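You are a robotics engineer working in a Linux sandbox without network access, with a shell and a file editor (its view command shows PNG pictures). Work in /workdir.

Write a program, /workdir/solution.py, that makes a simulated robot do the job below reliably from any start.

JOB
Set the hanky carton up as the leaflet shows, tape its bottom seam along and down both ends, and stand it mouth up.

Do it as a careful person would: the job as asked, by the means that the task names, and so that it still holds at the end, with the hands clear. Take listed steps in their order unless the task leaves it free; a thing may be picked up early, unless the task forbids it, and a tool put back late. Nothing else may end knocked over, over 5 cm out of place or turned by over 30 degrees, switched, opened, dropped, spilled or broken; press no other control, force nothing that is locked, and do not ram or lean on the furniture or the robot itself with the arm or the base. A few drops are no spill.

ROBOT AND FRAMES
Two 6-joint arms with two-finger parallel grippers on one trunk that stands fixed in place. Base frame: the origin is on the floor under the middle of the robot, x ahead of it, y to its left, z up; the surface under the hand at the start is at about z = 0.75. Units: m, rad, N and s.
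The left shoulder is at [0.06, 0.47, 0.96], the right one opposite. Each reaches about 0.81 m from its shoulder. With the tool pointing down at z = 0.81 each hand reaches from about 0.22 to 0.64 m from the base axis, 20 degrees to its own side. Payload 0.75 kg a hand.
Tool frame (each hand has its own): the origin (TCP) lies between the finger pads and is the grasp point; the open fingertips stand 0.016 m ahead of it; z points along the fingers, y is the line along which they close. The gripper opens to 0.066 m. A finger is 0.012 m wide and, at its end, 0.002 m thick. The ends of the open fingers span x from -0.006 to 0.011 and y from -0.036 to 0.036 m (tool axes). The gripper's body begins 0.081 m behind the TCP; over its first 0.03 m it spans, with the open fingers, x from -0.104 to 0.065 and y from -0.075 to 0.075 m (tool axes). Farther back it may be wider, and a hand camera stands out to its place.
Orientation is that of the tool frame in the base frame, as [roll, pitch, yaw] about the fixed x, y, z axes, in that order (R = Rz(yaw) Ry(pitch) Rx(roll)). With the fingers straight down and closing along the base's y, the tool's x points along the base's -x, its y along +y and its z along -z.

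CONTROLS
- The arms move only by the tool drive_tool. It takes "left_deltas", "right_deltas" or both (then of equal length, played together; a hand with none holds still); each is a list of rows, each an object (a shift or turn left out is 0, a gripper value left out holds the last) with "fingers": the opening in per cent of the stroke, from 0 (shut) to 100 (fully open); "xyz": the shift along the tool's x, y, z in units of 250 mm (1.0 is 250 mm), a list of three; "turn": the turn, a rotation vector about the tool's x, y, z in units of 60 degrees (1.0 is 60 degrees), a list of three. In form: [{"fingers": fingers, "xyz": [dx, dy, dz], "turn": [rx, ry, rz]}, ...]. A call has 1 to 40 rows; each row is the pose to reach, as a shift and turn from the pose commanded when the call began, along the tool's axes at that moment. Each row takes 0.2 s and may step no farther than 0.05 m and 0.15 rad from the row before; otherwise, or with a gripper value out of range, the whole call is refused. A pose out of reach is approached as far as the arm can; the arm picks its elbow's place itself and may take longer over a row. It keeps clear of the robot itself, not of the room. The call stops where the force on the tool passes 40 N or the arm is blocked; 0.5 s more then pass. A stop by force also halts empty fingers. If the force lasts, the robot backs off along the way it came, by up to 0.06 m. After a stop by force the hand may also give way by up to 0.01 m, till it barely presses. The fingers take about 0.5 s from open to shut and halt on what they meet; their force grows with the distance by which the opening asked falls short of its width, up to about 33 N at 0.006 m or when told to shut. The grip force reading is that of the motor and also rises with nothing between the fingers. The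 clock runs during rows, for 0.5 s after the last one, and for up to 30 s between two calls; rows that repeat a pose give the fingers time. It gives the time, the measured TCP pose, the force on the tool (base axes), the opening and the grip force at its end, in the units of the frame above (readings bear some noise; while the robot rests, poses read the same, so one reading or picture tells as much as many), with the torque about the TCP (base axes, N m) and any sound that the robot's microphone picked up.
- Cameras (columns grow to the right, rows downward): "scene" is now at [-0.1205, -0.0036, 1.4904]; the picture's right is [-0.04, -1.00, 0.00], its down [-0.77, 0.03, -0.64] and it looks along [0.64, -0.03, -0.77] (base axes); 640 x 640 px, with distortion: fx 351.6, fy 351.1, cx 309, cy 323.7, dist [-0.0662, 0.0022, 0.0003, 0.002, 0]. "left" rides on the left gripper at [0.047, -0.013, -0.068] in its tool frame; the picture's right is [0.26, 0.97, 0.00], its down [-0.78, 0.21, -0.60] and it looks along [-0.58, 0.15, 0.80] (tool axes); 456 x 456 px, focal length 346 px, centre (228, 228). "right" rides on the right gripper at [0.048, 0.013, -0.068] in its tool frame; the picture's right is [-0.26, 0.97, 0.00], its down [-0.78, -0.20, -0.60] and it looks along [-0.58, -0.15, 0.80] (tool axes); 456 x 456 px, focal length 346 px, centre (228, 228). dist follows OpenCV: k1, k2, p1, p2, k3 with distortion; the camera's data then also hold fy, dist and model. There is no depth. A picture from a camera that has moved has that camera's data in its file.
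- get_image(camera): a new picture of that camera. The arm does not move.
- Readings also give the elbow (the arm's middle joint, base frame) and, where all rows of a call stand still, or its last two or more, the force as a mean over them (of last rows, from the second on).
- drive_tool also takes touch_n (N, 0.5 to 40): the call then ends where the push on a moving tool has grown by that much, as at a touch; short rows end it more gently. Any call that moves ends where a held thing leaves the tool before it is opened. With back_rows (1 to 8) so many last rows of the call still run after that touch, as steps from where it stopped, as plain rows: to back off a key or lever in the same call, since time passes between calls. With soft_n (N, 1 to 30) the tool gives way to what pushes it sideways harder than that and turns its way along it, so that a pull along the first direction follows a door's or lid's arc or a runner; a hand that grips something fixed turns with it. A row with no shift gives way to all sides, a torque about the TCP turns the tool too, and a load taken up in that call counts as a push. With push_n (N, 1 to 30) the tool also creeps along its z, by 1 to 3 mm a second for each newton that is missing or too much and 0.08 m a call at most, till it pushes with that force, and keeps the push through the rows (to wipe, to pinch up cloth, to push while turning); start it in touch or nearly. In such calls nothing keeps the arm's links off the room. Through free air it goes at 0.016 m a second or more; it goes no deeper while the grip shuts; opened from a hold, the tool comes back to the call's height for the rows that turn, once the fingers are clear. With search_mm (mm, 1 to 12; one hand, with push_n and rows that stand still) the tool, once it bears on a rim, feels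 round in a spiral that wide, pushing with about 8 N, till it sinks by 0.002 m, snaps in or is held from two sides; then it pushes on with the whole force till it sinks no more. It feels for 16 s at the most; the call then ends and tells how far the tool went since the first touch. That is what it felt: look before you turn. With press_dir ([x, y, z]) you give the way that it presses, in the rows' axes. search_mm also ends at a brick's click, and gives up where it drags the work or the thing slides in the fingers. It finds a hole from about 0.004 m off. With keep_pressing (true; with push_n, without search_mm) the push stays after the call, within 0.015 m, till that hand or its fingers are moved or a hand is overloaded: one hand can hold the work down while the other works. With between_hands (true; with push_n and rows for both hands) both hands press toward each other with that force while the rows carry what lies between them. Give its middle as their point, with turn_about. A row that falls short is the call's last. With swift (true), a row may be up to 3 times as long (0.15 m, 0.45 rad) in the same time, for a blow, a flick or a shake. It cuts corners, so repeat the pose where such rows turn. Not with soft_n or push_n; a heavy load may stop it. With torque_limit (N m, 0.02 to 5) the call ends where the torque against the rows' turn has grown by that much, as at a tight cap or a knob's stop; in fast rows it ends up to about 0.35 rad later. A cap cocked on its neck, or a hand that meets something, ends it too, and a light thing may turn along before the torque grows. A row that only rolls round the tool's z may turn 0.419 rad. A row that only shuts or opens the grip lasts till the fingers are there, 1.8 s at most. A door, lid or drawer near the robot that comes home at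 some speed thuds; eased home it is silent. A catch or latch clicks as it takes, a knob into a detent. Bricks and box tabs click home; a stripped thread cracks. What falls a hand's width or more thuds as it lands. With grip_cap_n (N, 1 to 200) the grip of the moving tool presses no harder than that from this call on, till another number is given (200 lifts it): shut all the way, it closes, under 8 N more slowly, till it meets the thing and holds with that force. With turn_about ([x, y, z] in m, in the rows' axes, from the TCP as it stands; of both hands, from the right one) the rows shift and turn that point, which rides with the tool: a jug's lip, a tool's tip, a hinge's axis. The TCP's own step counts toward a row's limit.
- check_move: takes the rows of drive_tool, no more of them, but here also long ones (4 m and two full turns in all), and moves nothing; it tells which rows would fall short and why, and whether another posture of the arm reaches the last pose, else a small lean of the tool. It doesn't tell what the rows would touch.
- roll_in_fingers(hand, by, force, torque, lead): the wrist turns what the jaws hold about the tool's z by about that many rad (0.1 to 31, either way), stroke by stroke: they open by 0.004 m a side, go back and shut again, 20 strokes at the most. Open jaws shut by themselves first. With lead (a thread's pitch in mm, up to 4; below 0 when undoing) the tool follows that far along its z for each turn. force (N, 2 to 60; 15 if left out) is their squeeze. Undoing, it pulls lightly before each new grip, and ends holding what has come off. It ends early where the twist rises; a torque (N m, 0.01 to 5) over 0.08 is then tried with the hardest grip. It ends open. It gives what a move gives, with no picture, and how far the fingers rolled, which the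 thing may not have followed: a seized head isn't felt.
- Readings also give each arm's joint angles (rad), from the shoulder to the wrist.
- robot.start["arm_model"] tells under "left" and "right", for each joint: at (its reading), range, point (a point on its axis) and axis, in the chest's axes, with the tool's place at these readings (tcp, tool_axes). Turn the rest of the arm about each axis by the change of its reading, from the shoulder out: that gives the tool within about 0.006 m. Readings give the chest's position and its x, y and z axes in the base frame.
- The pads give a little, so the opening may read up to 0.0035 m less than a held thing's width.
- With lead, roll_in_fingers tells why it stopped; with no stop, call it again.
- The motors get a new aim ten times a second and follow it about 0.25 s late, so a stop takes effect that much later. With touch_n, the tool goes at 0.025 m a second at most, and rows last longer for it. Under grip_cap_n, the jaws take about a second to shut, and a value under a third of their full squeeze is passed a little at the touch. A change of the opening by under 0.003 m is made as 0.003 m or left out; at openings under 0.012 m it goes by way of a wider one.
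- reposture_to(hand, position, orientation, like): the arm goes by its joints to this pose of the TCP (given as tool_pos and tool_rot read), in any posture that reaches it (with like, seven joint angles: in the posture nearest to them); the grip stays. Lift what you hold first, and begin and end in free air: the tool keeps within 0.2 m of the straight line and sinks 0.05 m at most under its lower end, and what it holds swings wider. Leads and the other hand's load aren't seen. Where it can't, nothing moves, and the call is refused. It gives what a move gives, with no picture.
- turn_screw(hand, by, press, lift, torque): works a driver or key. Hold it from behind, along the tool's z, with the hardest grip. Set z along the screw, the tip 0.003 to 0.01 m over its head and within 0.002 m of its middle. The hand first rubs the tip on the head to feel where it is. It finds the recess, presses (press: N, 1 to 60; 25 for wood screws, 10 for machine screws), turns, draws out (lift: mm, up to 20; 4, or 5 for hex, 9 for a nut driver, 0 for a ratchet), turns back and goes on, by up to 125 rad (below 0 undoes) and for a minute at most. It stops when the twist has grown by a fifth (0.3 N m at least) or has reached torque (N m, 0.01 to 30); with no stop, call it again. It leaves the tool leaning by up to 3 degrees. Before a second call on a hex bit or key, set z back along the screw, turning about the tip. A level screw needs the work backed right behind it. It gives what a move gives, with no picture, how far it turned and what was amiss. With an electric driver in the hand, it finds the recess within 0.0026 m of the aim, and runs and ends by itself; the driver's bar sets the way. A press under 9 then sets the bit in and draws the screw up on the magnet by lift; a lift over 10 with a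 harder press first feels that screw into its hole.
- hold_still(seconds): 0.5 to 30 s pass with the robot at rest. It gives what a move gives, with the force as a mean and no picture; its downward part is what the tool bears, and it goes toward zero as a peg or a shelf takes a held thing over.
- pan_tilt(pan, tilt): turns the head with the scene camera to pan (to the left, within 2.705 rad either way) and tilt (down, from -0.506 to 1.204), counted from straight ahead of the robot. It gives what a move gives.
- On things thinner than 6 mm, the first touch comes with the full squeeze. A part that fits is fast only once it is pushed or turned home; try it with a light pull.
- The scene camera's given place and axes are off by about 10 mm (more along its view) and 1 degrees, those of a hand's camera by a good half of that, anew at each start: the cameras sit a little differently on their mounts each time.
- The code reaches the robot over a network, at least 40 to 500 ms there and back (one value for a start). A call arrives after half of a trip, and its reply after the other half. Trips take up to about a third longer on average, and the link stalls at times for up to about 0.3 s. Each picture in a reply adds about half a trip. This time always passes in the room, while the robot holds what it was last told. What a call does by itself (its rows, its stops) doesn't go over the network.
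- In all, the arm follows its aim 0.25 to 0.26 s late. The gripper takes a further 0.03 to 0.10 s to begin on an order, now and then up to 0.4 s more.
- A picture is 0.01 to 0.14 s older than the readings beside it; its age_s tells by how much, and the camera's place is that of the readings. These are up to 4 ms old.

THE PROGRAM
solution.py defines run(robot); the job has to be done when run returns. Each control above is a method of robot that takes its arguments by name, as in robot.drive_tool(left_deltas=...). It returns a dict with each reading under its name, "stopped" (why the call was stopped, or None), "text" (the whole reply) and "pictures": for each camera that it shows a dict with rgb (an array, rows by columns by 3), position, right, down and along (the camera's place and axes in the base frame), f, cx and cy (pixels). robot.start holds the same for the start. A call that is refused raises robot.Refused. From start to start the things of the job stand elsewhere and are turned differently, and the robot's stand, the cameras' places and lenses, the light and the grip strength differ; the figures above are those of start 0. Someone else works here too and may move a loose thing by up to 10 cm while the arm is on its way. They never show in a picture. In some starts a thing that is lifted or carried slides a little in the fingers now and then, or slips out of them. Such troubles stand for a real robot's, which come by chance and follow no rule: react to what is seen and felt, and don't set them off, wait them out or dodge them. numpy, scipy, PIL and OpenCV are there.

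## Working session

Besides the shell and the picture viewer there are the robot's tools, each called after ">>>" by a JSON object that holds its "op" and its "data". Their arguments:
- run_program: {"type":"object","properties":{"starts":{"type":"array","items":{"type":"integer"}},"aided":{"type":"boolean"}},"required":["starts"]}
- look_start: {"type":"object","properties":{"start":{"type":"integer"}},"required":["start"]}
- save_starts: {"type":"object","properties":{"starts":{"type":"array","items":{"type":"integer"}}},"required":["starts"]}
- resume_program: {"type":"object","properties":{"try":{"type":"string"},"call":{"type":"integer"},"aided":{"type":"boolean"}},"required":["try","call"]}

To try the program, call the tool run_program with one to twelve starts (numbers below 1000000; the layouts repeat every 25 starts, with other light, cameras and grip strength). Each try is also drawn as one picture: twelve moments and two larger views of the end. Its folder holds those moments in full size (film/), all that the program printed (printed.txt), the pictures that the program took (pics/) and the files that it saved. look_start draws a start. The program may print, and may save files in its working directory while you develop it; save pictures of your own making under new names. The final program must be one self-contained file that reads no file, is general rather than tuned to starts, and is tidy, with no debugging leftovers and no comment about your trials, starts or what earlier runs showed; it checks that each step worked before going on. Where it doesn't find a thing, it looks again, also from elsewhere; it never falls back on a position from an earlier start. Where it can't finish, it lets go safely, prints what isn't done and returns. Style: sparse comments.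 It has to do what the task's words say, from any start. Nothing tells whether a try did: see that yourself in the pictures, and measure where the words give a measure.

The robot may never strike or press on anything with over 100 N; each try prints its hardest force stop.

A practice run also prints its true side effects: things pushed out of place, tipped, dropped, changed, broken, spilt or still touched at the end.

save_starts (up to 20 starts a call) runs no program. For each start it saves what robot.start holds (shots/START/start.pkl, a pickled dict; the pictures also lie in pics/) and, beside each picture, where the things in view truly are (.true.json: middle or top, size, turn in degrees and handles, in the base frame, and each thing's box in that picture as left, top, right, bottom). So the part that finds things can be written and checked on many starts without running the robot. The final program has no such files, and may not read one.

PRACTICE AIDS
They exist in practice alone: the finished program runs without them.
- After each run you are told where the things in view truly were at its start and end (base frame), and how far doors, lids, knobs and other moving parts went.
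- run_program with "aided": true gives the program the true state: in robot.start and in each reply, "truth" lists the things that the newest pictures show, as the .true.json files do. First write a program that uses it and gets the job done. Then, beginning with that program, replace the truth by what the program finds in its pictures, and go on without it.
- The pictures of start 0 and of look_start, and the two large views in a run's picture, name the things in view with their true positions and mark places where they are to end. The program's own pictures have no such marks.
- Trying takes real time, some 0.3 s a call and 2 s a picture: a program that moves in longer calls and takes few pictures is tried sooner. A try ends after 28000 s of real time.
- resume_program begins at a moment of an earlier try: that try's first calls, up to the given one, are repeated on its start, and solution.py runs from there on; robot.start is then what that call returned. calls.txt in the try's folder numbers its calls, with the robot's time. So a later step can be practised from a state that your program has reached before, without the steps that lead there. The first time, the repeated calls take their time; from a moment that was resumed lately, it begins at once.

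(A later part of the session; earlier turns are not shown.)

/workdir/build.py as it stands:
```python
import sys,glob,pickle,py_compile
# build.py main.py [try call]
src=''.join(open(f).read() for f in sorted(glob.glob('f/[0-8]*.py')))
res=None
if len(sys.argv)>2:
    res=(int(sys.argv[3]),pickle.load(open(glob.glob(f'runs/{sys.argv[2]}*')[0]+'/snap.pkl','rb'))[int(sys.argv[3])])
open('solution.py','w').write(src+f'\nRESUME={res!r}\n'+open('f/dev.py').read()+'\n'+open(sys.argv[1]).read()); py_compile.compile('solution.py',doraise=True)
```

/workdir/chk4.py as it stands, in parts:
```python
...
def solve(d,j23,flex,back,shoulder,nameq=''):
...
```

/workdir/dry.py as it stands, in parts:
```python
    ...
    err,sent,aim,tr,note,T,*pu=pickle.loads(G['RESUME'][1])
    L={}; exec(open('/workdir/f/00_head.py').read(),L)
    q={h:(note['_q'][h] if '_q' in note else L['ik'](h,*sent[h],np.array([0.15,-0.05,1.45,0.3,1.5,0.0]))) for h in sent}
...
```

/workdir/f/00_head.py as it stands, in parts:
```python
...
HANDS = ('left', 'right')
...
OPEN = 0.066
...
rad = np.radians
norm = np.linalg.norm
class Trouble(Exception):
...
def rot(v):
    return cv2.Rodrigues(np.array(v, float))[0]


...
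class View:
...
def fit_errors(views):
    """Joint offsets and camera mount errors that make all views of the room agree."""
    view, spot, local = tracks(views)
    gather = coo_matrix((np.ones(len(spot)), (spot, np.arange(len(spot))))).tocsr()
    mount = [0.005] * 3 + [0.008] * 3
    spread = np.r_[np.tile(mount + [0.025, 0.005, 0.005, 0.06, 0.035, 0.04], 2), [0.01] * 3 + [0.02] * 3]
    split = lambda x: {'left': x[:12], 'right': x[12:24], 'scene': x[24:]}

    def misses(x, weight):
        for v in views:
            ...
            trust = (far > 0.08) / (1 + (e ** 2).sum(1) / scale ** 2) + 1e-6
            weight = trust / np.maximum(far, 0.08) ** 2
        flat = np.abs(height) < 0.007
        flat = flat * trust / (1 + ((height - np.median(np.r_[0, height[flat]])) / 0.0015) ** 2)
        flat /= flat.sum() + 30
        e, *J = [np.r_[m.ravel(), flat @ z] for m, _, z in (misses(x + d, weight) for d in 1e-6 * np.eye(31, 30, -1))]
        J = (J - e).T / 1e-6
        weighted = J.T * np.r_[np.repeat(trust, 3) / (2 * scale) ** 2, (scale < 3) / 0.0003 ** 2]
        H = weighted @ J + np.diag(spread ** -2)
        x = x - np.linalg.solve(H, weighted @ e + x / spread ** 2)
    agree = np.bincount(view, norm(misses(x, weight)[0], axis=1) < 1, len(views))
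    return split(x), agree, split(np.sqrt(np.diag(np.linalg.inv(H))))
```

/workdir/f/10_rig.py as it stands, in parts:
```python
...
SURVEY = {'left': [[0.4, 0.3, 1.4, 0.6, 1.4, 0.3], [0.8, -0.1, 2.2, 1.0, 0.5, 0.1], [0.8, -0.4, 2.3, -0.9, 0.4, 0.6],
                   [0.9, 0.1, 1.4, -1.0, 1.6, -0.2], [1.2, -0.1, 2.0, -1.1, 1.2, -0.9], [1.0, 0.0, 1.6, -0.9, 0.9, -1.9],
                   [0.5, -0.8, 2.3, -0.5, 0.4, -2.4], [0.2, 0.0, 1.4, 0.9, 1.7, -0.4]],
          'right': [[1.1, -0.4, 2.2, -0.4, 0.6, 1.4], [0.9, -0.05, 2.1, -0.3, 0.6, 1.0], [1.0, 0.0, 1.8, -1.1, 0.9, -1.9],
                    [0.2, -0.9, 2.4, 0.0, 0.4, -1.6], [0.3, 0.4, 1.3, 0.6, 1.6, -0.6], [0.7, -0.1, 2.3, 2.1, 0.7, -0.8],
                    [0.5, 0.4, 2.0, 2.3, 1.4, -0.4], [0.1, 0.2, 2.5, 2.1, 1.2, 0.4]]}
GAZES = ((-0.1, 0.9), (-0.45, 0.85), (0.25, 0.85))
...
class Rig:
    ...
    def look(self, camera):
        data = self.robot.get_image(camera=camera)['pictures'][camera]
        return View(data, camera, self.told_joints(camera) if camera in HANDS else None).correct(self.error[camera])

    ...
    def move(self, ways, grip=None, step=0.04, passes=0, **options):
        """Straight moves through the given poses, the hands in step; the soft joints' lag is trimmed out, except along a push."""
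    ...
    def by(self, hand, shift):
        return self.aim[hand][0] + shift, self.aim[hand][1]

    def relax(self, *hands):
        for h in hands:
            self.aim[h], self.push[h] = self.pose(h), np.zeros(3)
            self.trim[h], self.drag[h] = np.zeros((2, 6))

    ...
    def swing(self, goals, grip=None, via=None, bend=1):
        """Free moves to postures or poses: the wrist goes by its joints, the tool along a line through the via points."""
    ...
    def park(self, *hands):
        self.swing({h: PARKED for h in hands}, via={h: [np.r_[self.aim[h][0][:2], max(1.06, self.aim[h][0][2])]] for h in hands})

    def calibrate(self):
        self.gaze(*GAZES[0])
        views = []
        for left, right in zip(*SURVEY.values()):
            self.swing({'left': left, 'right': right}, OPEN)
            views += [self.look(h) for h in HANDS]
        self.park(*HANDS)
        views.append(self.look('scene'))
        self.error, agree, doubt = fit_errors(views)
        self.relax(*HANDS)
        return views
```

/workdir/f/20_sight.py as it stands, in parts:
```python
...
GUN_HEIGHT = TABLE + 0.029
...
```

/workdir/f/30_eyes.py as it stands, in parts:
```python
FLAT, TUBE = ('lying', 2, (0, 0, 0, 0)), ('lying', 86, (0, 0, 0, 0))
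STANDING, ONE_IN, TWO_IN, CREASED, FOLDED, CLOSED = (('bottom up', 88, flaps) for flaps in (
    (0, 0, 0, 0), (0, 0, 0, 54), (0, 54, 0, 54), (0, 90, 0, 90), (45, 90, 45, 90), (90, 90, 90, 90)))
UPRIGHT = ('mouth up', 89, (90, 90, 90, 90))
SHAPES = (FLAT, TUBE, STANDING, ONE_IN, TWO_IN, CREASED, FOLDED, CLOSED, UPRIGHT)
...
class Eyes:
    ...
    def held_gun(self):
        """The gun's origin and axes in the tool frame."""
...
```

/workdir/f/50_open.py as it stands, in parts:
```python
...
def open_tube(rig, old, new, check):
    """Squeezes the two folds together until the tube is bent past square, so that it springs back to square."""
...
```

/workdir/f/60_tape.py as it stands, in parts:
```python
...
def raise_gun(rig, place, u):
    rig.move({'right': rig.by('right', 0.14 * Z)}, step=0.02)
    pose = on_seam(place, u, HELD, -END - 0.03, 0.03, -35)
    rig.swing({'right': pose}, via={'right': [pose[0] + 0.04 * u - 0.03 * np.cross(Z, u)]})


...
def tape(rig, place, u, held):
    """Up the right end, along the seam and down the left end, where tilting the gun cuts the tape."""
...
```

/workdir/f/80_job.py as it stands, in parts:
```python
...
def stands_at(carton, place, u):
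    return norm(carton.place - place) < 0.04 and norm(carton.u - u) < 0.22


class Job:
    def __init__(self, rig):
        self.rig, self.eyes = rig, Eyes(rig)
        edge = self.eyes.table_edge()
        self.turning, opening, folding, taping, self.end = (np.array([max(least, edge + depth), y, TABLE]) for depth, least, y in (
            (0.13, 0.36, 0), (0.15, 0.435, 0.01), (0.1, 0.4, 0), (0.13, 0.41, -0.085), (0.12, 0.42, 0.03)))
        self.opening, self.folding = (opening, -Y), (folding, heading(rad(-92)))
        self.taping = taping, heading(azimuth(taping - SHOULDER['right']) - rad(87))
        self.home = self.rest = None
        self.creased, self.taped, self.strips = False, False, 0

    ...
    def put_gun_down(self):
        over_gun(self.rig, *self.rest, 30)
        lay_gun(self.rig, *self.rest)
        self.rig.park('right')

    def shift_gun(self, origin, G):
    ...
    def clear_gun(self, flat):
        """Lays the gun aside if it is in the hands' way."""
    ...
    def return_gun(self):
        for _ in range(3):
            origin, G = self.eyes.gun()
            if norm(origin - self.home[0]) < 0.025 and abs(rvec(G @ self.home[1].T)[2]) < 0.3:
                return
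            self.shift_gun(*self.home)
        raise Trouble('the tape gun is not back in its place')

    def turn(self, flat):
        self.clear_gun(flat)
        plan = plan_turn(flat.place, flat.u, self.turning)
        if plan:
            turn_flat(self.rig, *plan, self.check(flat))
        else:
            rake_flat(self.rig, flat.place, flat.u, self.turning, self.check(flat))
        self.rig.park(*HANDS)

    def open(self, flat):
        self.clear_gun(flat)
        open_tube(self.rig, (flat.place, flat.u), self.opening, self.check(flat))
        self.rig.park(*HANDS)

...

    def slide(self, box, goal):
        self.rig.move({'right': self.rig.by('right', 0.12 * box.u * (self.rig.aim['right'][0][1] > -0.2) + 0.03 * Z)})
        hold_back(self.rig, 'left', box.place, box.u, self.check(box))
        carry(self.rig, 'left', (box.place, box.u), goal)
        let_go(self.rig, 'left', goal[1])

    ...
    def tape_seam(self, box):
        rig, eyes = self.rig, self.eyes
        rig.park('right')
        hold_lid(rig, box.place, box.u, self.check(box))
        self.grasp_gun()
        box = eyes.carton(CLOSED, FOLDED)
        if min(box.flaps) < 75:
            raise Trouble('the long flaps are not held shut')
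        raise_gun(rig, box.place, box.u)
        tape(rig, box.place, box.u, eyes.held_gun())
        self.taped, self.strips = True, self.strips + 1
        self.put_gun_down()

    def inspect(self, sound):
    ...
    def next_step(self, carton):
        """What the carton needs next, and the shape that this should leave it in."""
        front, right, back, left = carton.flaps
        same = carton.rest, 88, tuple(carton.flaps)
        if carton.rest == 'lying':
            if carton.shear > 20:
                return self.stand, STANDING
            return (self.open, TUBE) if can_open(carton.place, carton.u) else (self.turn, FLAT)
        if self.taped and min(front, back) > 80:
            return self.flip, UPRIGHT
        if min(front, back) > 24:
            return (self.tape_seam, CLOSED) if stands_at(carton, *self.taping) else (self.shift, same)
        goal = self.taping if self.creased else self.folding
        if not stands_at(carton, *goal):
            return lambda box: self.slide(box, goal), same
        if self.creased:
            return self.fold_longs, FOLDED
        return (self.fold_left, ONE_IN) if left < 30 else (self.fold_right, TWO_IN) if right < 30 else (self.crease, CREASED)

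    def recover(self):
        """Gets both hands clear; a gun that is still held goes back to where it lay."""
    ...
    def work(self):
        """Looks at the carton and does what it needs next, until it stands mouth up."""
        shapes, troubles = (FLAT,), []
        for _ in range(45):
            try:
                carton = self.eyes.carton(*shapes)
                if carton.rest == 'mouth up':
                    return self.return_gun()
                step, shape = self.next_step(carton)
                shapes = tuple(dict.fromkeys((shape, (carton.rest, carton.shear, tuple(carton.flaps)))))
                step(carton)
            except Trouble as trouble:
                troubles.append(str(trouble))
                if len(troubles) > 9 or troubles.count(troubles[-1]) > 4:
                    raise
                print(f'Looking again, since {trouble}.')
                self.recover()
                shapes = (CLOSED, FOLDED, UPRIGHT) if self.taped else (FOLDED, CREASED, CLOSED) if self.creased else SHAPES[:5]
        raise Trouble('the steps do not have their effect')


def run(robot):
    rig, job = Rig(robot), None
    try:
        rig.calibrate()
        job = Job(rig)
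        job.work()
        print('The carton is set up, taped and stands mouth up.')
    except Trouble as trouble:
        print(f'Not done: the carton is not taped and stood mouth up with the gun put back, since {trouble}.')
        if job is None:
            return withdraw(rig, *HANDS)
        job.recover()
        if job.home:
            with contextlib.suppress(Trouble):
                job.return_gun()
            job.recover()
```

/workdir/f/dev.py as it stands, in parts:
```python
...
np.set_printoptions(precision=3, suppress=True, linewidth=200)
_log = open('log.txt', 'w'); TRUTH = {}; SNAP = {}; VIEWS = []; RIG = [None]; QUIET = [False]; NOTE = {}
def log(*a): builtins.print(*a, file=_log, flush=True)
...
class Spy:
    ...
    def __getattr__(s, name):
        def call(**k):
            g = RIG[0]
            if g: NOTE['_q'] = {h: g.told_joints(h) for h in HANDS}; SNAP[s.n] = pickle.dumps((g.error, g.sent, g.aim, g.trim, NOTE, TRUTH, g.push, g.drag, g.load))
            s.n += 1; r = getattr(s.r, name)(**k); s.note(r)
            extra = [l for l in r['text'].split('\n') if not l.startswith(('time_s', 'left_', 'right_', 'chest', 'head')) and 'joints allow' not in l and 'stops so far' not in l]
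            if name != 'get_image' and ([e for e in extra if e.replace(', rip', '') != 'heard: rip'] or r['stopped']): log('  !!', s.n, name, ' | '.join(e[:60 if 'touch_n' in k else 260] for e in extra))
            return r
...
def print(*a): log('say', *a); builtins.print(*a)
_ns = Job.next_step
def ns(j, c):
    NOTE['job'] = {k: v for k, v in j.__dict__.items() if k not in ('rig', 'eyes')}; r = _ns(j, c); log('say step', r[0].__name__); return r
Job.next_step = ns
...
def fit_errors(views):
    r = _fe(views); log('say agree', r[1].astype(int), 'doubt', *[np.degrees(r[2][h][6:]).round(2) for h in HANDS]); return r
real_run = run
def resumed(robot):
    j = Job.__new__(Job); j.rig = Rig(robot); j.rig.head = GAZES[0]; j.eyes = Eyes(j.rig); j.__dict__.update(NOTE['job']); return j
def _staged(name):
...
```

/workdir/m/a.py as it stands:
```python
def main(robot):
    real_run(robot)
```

View /workdir/v/a.png

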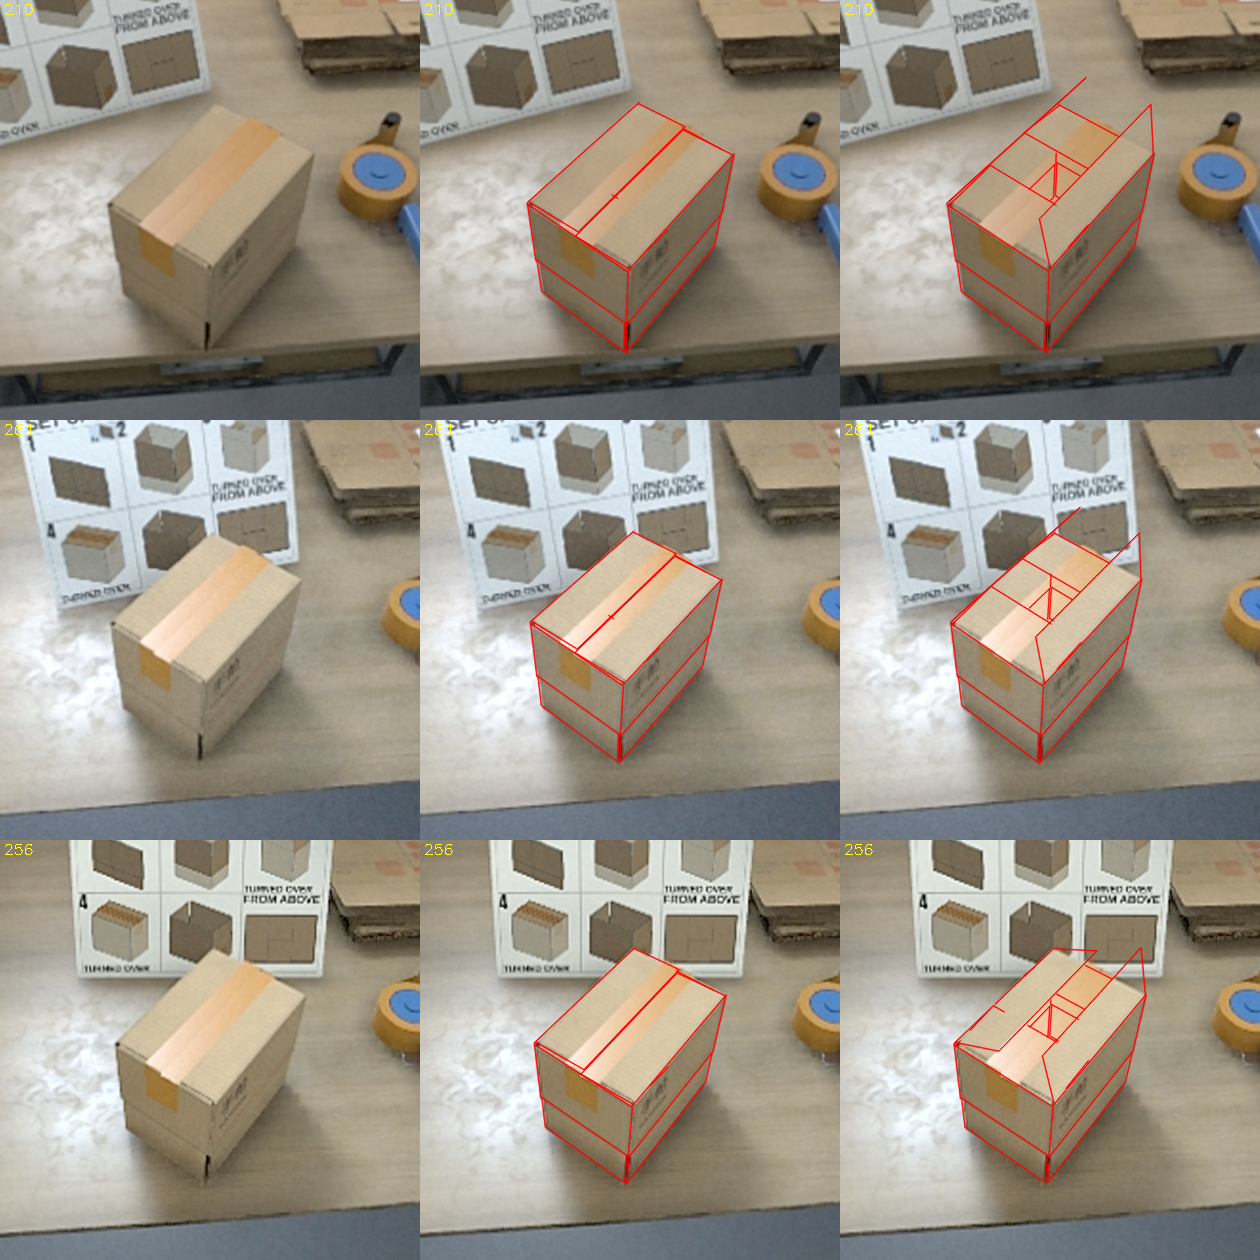

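```bash
cd /workdir; python3 - <<'E'
import re
s=open('f/80_job.py').read()
s=s.replace("""        self.rig.move({'right': self.rig.by('right', 0.12 * box.u * (self.rig.aim['right'][0][1] > -0.2) + 0.03 * Z)})
""","""        self.rig.park('right')
""")
s=s.replace("""        if min(box.flaps) < 75:
            raise Trouble('the long flaps are not held shut')
        raise_gun(rig, box.place, box.u)
        tape(rig, box.place, box.u, eyes.held_gun())
        self.taped, self.strips = True, self.strips + 1
        self.put_gun_down()
""","""        if min(box.flaps) < 75 and not self.strips:
            raise Trouble('the long flaps are not held shut')
        raise_gun(rig, box.place, box.u)
        held = eyes.held_gun()
        self.strips += 1
        tape(rig, box.place, box.u, held)
        self.taped = True
        self.put_gun_down()
""")
s=s.replace("""        if self.taped and min(front, back) > 80:
            return self.flip, UPRIGHT
        if min(front, back) > 24:
""","""        if self.taped:
            return self.flip, UPRIGHT
        if self.strips or min(front, back) > 24:
""")
old=s[s.index("        shapes, troubles = (FLAT,), []"):s.index("def run(robot)")]
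new='''        shapes, tries = self.possible(), collections.Counter()
        while True:
            try:
                carton = self.eyes.carton(*shapes)
                if carton.rest == 'mouth up':
                    return self.return_gun()
                step, shape = self.next_step(carton)
                tries[step] += 1
                if tries[step] > 5:
                    break
                step(carton)
                shapes = self.possible() if self.taped else {shape: 0, (carton.rest, carton.shear, tuple(carton.flaps)): 0}
            except Trouble as trouble:
                tries['again'] += 1
                if tries['again'] > 8:
                    raise
                print(f'Looking again, since {trouble}.')
                self.recover()
                shapes = self.possible()
        raise Trouble('a step does not have its effect')

    def possible(self):
        if self.taped:
            return CLOSED, UPRIGHT
        return (FOLDED, CREASED, CLOSED) if self.creased else SHAPES[:5] if self.opened else (FLAT,)


'''
s=s.replace(old,new)
s=s.replace("self.creased, self.taped, self.strips = False, False, 0","self.opened, self.creased, self.taped, self.strips = False, False, False, 0")
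s=s.replace("""        self.clear_gun(flat)
        open_tube(""","""        self.clear_gun(flat)
        self.opened = True
        open_tube(""")
s=s.replace("""    def slide(self, box, goal):
        self.rig.park('right')""","""    def slide(self, box):
        goal = self.taping if self.creased else self.folding
        self.rig.park('right')""")
s=s.replace("""        goal = self.taping if self.creased else self.folding
        if not stands_at(carton, *goal):
            return lambda box: self.slide(box, goal), same
""","""        if not stands_at(carton, *(self.taping if self.creased else self.folding)):
            return self.slide, same
""")
open('f/80_job.py','w').write(s)
E
grep -n "196\|^20[0-9]\|^210" runs/074_start31/log.txt | head -20 | cut -c1-170; ./TL 074_start31 | head -50 | cut -c1-170
```

```text
181:  !! 196 drive_tool heard: snap
182:196 467s m r[248 50 1033] e[-0 1 1] F[-2 8 -6] p4.0 w22.7 T0.64 snap W=89 [348 -141 875] -42/90
186:200 474s m l[412 -4 997] e[0 2 -3] F[4 -5 0] W=89 [348 -141 875] -42/90
187:201 478s sw l[431 356 1130] e[-3 2 2] F[2 1 -1] w0 W=89 [348 -141 875] -42/90
188:202 482s m r[213 -119 1165] e[3 -2 9] F[1 3 -3] p0.0 w22.7 T0.26  W=89 [348 -141 875] -42/90
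189:203 488s sw r[431 -375 917] e[1 3 4] F[-1 -1 -3] p0.0 w21.7 T0.31  W=89 [348 -141 875] -42/90
191:205 491s m r[434 -375 807] e[3 3 4] F[0 1 -1] p0.0 w21.7 T0.25  W=89 [348 -141 875] -42/90
192:206 492s m r[434 -376 779] e[4 3 4] F[0 -1 -1] p0.0 w21.7 T0.20  W=89 [348 -141 875] -42/90
193:207 493s g r[433 -376 778] e[3 3 3] F[0 -1 -1] w66 W=89 bB=90 fB=90 lB=91 rB=91 [348 -141 875] -42/90
194:208 496s m r[431 -376 915] e[1 3 2] F[0 0 -2] W=89 bB=90 fB=90 lB=91 rB=91 [348 -141 875] -42/90
195:209 502s sw r[437 -355 1128] e[3 -1 -1] F[-3 -1 -3] w66 W=89 bB=90 fB=90 lB=91 rB=91 [348 -141 875] -42/90
196:210 502s see bottom up [398 -90] -42 W88 [12 87 33 84] q0.52/422 d[3 -3] 1 W=89 bB=90 fB=90 lB=91 rB=91  (7s)
522:496 1196s m l[425 -1 969] e[-2 1 -9] F[-0 -1 0] W=89 bB=90 fB=90 lB=91 rB=91 [380 -88 875] -44/90
== /workdir/runs/074_start31
-- tape
162 [621 -288 981] e[1 1 -3] F[3 0 -5] p0.0 w21.7 T0.14  [348 -141]
163 [605 -275 981] e[1 -0 -3] F[7 -1 -5] p2.0 w21.7 T0.39 rip [348 -141]
164 [603 -276 982] e[-0 -1 -2] F[8 -2 -6] p4.0 w22.0 T0.50  [348 -141]
165 [604 -274 1005] e[1 -0 -3] F[4 -2 -7] p4.7 w21.7 T0.59  [348 -141]
166 [598 -265 1039] e[-2 5 2] F[3 -1 -4] p4.5 w21.7 T0.18 rip [348 -141]
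167 [587 -256 1059] e[-2 5 -2] F[6 1 -4] p2.0 w21.7 T0.11  [348 -141]
168 [569 -240 1087] e[1 1 1] F[5 0 -4] p1.0 w21.7 T0.05  [348 -141]
169 [545 -220 1102] e[2 -1 3] F[5 2 -4] p0.0 w21.7 T0.07  [348 -141]
170 [536 -215 1102] e[2 -4 -2] F[5 0 3] p4.5 w22.0 T0.53  [348 -141]
171 [508 -188 1110] e[3 -3 -1] F[3 1 4] p5.2 w21.7 T0.49 rip [348 -141]
172 [481 -164 1115] e[2 -2 -0] F[4 1 5] p5.2 w21.7 T0.42 rip [348 -141]
173 m [348 -141]
174 m [348 -141]
175 [454 -137 1119] e[2 -0 0] F[4 2 2] p4.5 w21.7 T0.31 rip [348 -141]
176 [427 -114 1122] e[1 -1 -0] F[3 1 2] p4.5 w21.7 T0.23 rip [348 -141]
177 [402 -93 1124] e[1 -3 0] F[1 -0 1] p4.5 w21.7 T0.13 rip [348 -141]
178 [377 -65 1124] e[4 0 -0] F[-1 -3 2] p4.5 w21.7 T0.12 rip [348 -141]
179 [351 -43 1124] e[4 -1 -0] F[-1 -3 1] p4.5 w21.7 T0.08 rip,rip [348 -141]
180 [324 -18 1122] e[2 -0 -0] F[-1 -4 1] p4.5 w21.7 T0.10 rip [348 -141]
181 [298 5 1119] e[3 -1 -0] F[0 -4 -0] p4.0 w21.7 T0.16 rip [348 -141]
182 [276 22 1114] e[-1 0 3] F[-0 -4 -6] p1.5 w21.7 T0.32  [348 -141]
183 [235 63 1077] e[1 1 2] F[1 -5 -4] p1.5 w21.7 T0.35  [348 -141]
-- hold_side
184 sw w0 [348 -141]
185 m [348 -141]
186 m [348 -141]
187 [216 79 1070] e[1 -0 5] F[0 -4 -4] p1.0 w21.7 T0.30  [348 -141]
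188 [205 89 1055] e[2 -0 8] F[-0 -4 -4] p0.0 w21.7 T0.36  [348 -141]
189 [201 92 1033] e[0 0 4] F[-1 0 -2] p0.0 w21.7 T0.34  [348 -141]
190 [203 89 1028] e[-1 1 -1] F[-4 9 -5] p5.0 w22.0 T0.68 rip [348 -141]
191 [205 90 1016] e[1 0 1] F[-3 2 -3] p5.5 w22.0 T0.78 rip [348 -141]
192 [205 88 1002] e[1 -1 3] F[-4 3 -2] p5.5 w22.0 T0.71  [348 -141]
193 [207 86 986] e[2 -2 0] F[-4 3 -2] p6.2 w22.4 T0.78 rip [348 -141]
194 [224 73 1005] e[3 -1 -1] F[-2 8 -6] p5.0 w22.7 T0.62  [348 -141]
195 [238 61 1022] e[3 -0 1] F[-3 8 -5] p4.5 w22.7 T0.69  [348 -141]
  !! 196 drive_tool heard: snap
196 [248 50 1033] e[-0 1 1] F[-2 8 -6] p4.0 w22.7 T0.64 snap [348 -141]
197 [226 70 1042] e[0 0 7] F[-0 -4 -5] p0.0 w22.7 T0.25  [348 -141]
198 [212 83 1100] e[2 -0 4] F[0 -4 -6] p0.0 w22.7 T0.27  [348 -141]
199 m [348 -141]
200 m [348 -141]
201 sw w0 [348 -141]
202 [213 -119 1165] e[3 -2 9] F[1 3 -3] p0.0 w22.7 T0.26  [348 -141]
203 sw r[431 -375 917] e[1 3 4] F[-1 -1 -3] p0.0 w21.7 T0.31  [348 -141]
```

```bash
cd /workdir; python3 - <<'E'
s=open('f/dev.py').read()
s=s.replace("            if g: NOTE['_q'] =","            if JOB: NOTE['job'] = {k: v for k, v in JOB[0].__dict__.items() if k not in ('rig', 'eyes')}\n            if g: NOTE['_q'] =")
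s=s.replace("RIG = [None];","RIG = [None]; JOB = [];")
s=s.replace("    NOTE['job'] = {k: v for k, v in j.__dict__.items() if k not in ('rig', 'eyes')}; r = _ns(j, c)","    JOB[:] = [j]; r = _ns(j, c)")
s=s.replace("j.__dict__.update(NOTE['job']); return j","j.__dict__.update(NOTE['job']); JOB[:] = [j]; return j")
open('f/dev.py','w').write(s)
E
cat > m/r.py <<'E'
def main(robot):
    j=resumed(robot); j.opened=j.creased=j.taped=True; j.strips=1; j.home=j.rest=(np.array([0.504,-0.342,GUN_HEIGHT]),rot(Z*rad(8)))
    j.work(); print('done')
E
python3 build.py m/r.py 074_start31 209
```

```text
(no output)
```

>>> {"op": "resume_program", "data": {"try": "074_start31", "call": 209, "aided": true}}

```text
start 31: the program ran to its end; ended at 565 s after 30 calls; force stops 0; side effects: none; picture: runs/075_start31/film.png
truly, at the start (base frame, m): hanky carton middle [0.466, 0.077, 0.751], turned -97.0 degrees; hanky carton left bottom flap middle [0.384, 0.123, 0.757], turned to 0.0 degrees (shut 90.0, open 0.0); hanky carton front bottom flap middle [0.377, 0.089, 0.751], turned to 0.0 degrees (shut 90.0, open 0.0); hanky carton left wall middle [0.471, 0.112, 0.757], turned to 2.0 degrees (shut 90.0, open 0.0); hanky carton back bottom flap middle [0.359, -0.05, 0.76], turned to 0.0 degrees (shut 90.0, open 0.0); hanky carton left top flap middle [0.557, 0.101, 0.757], turned to 0.0 degrees (shut 90.0, open 0.0); hanky carton front top flap middle [0.556, 0.066, 0.751], turned to 0.0 degrees (shut 90.0, open 0.0); hanky carton back wall middle [0.449, -0.062, 0.76], turned to 178.0 degrees (shut 90.0, open 0.0); marker pen middle [0.605, 0.375, 0.759], turned 7.0 degrees; hanky carton back top flap middle [0.538, -0.073, 0.76], turned to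 0.0 degrees (shut 90.0, open 0.0); new tape roll middle [0.605, 0.465, 0.774], turned -90.0 degrees; blue tape gun middle [0.466, -0.352, 0.779], turned 8.0 degrees; carton leaflet middle [0.796, 0.104, 0.883], turned -73.0 degrees
truly, at the end (base frame, m): hanky carton middle [0.481, 0.012, 0.806], turned -107.0 degrees; hanky carton left top flap middle [0.442, 0.134, 0.893], turned to -0.0 degrees (shut 90.0, open 0.0); blue tape gun middle [0.47, -0.352, 0.779], turned 4.0 degrees; hanky carton right top flap middle [0.381, -0.07, 0.893], turned to 0.1 degrees (shut 90.0, open 0.0); hanky carton left wall middle [0.442, 0.134, 0.806], turned to 89.1 degrees (shut 90.0, open 0.0); hanky carton back top flap middle [0.343, 0.052, 0.897], turned to -0.2 degrees (shut 90.0, open 0.0); marker pen middle [0.605, 0.375, 0.759], turned 7.0 degrees; new tape roll middle [0.605, 0.465, 0.774], turned -90.0 degrees; hanky carton front top flap middle [0.48, 0.012, 0.897], turned to 1.1 degrees (shut 90.0, open 0.0); hanky carton right wall middle [0.381, -0.07, 0.806], turned to 89.1 degrees (shut 90.0, open 0.0); hanky carton back wall middle [0.343, 0.052, 0.806], turned to 90.9 degrees (shut 90.0, open 0.0); hanky carton left bottom flap middle [0.433, 0.1, 0.755], turned to 90.0 degrees (shut 90.0, open 0.0)
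truly, parts that move: hanky carton left bottom flap turns from 90 (shut) to 0 (open) degrees: 0 at the start, 0 to 158.5 on the way, 90 at the end; hanky carton front bottom flap turns from 90 (shut) to 0 (open) degrees: 0 at the start, -0.9 to 90.4 on the way, 90.3 at the end; hanky carton left wall turns from 90 (shut) to 0 (open) degrees: 2 at the start, 2 to 135.1 on the way, 89.1 at the end; hanky carton back bottom flap turns from 90 (shut) to 0 (open) degrees: 0 at the start, -5.1 to 90.4 on the way, 90.3 at the end; hanky carton left top flap turns from 90 (shut) to 0 (open) degrees: 0 at the start, 0 to 0 on the way, -0 at the end; hanky carton front top flap turns from 90 (shut) to 0 (open) degrees: 0 at the start, 0 to 7 on the way, 1.1 at the end; hanky carton back wall turns from 90 (shut) to 0 (open) degrees: 178 at the start, 45 to 178 on the way, 90.9 at the end; hanky carton back top flap turns from 90 (shut) to 0 (open) degrees: 0 at the start, -4.7 to 1.5 on the way, -0.2 at the end
done
```

```bash
cd /workdir; ./S 075 190 40
```

```text
== /workdir/runs/075_start31
210 502s see bottom up [398 -90] -42 W88 [90 90 90 90] q0.46/309 d[2 -3] 1 W=89 bB=90 fB=90 lB=91 rB=91  (9s)
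say step flip
say contrast [0.14 0.15 0.18 0.21 0.25 0.29 0.33 0.4  0.46 0.5 ]
211 502s see seam True (0s)
say contrast [0.74 0.83 0.76 0.07]
212 502s see tail True (0s)
  !! 213 drive_tool right hand out of reach, approached as far as the arm can: row 11 (row 11: the arm can't take that pose from this posture; short by 0.012 m and 0.087 rad)
216 517s see bottom up [398 -90] -42 W87 [90 90 90 90] q0.47/310 d[3 -3] 1 W=89 bB=90 fB=90 lB=91 rB=91  (4s)
say contrast [0.2  0.39 0.57 0.02]
217 517s see tail True (0s)
238 557s see mouth up [413 29] -107 W90 [90 90 90 90] q0.33/212 d[1 -4] -1 W=89 bB=90 fB=90 lB=90 rB=90  (8s)
239 557s see gun [508 -344] 4 d[4 -4] (6s)
say done
```

```bash
cd /workdir; python3 - <<'E'
s=open('f/10_rig.py').read()
old=s[s.index("    def calibrate(self):"):]
new='''    def calibrate(self):
        """Shows the room to all three cameras until enough of its spots agree."""
        views = []
        for gaze in GAZES:
            self.gaze(*gaze)
            for left, right in zip(*SURVEY.values()):
                self.swing({'left': left, 'right': right}, OPEN)
                views += [self.look(h) for h in HANDS]
            self.park(*HANDS)
            views.append(self.look('scene'))
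            self.error, agree = fit_errors(views)
            self.relax(*HANDS)
            if agree['scene'] > 25 and min(agree[h] for h in HANDS) > 200:
                return
        raise Trouble('the cameras do not agree on where things are')
'''
s=s.replace(old,new)
open('f/10_rig.py','w').write(s)
s=open('f/00_head.py').read()
s=s.replace("""    agree = np.bincount(view, norm(misses(x, weight)[0], axis=1) < 1, len(views))
    return split(x), agree, split(np.sqrt(np.diag(np.linalg.inv(H))))
""","""    return split(x), collections.Counter(views[k].name for k in view[norm(misses(x, weight)[0], axis=1) < 1])
""")
s=s.replace("""        H = weighted @ J + np.diag(spread ** -2)
        x = x - np.linalg.solve(H, weighted @ e + x / spread ** 2)
""","""        x = x - np.linalg.solve(weighted @ J + np.diag(spread ** -2), weighted @ e + x / spread ** 2)
""")
s=s.replace('"""Joint offsets and camera mount errors that make all views of the room agree."""','"""Joint offsets and camera mount errors that make all views agree, and how many sightings of each camera then do."""')
open('f/00_head.py','w').write(s)
s=open('f/dev.py').read()
s=s.replace("log('say agree', r[1].astype(int), 'doubt', *[np.degrees(r[2][h][6:]).round(2) for h in HANDS])","log('say agree', dict(r[1]))")
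open('f/dev.py','w').write(s)
E
python3 build.py m/a.py
```

```text
(no output)
```

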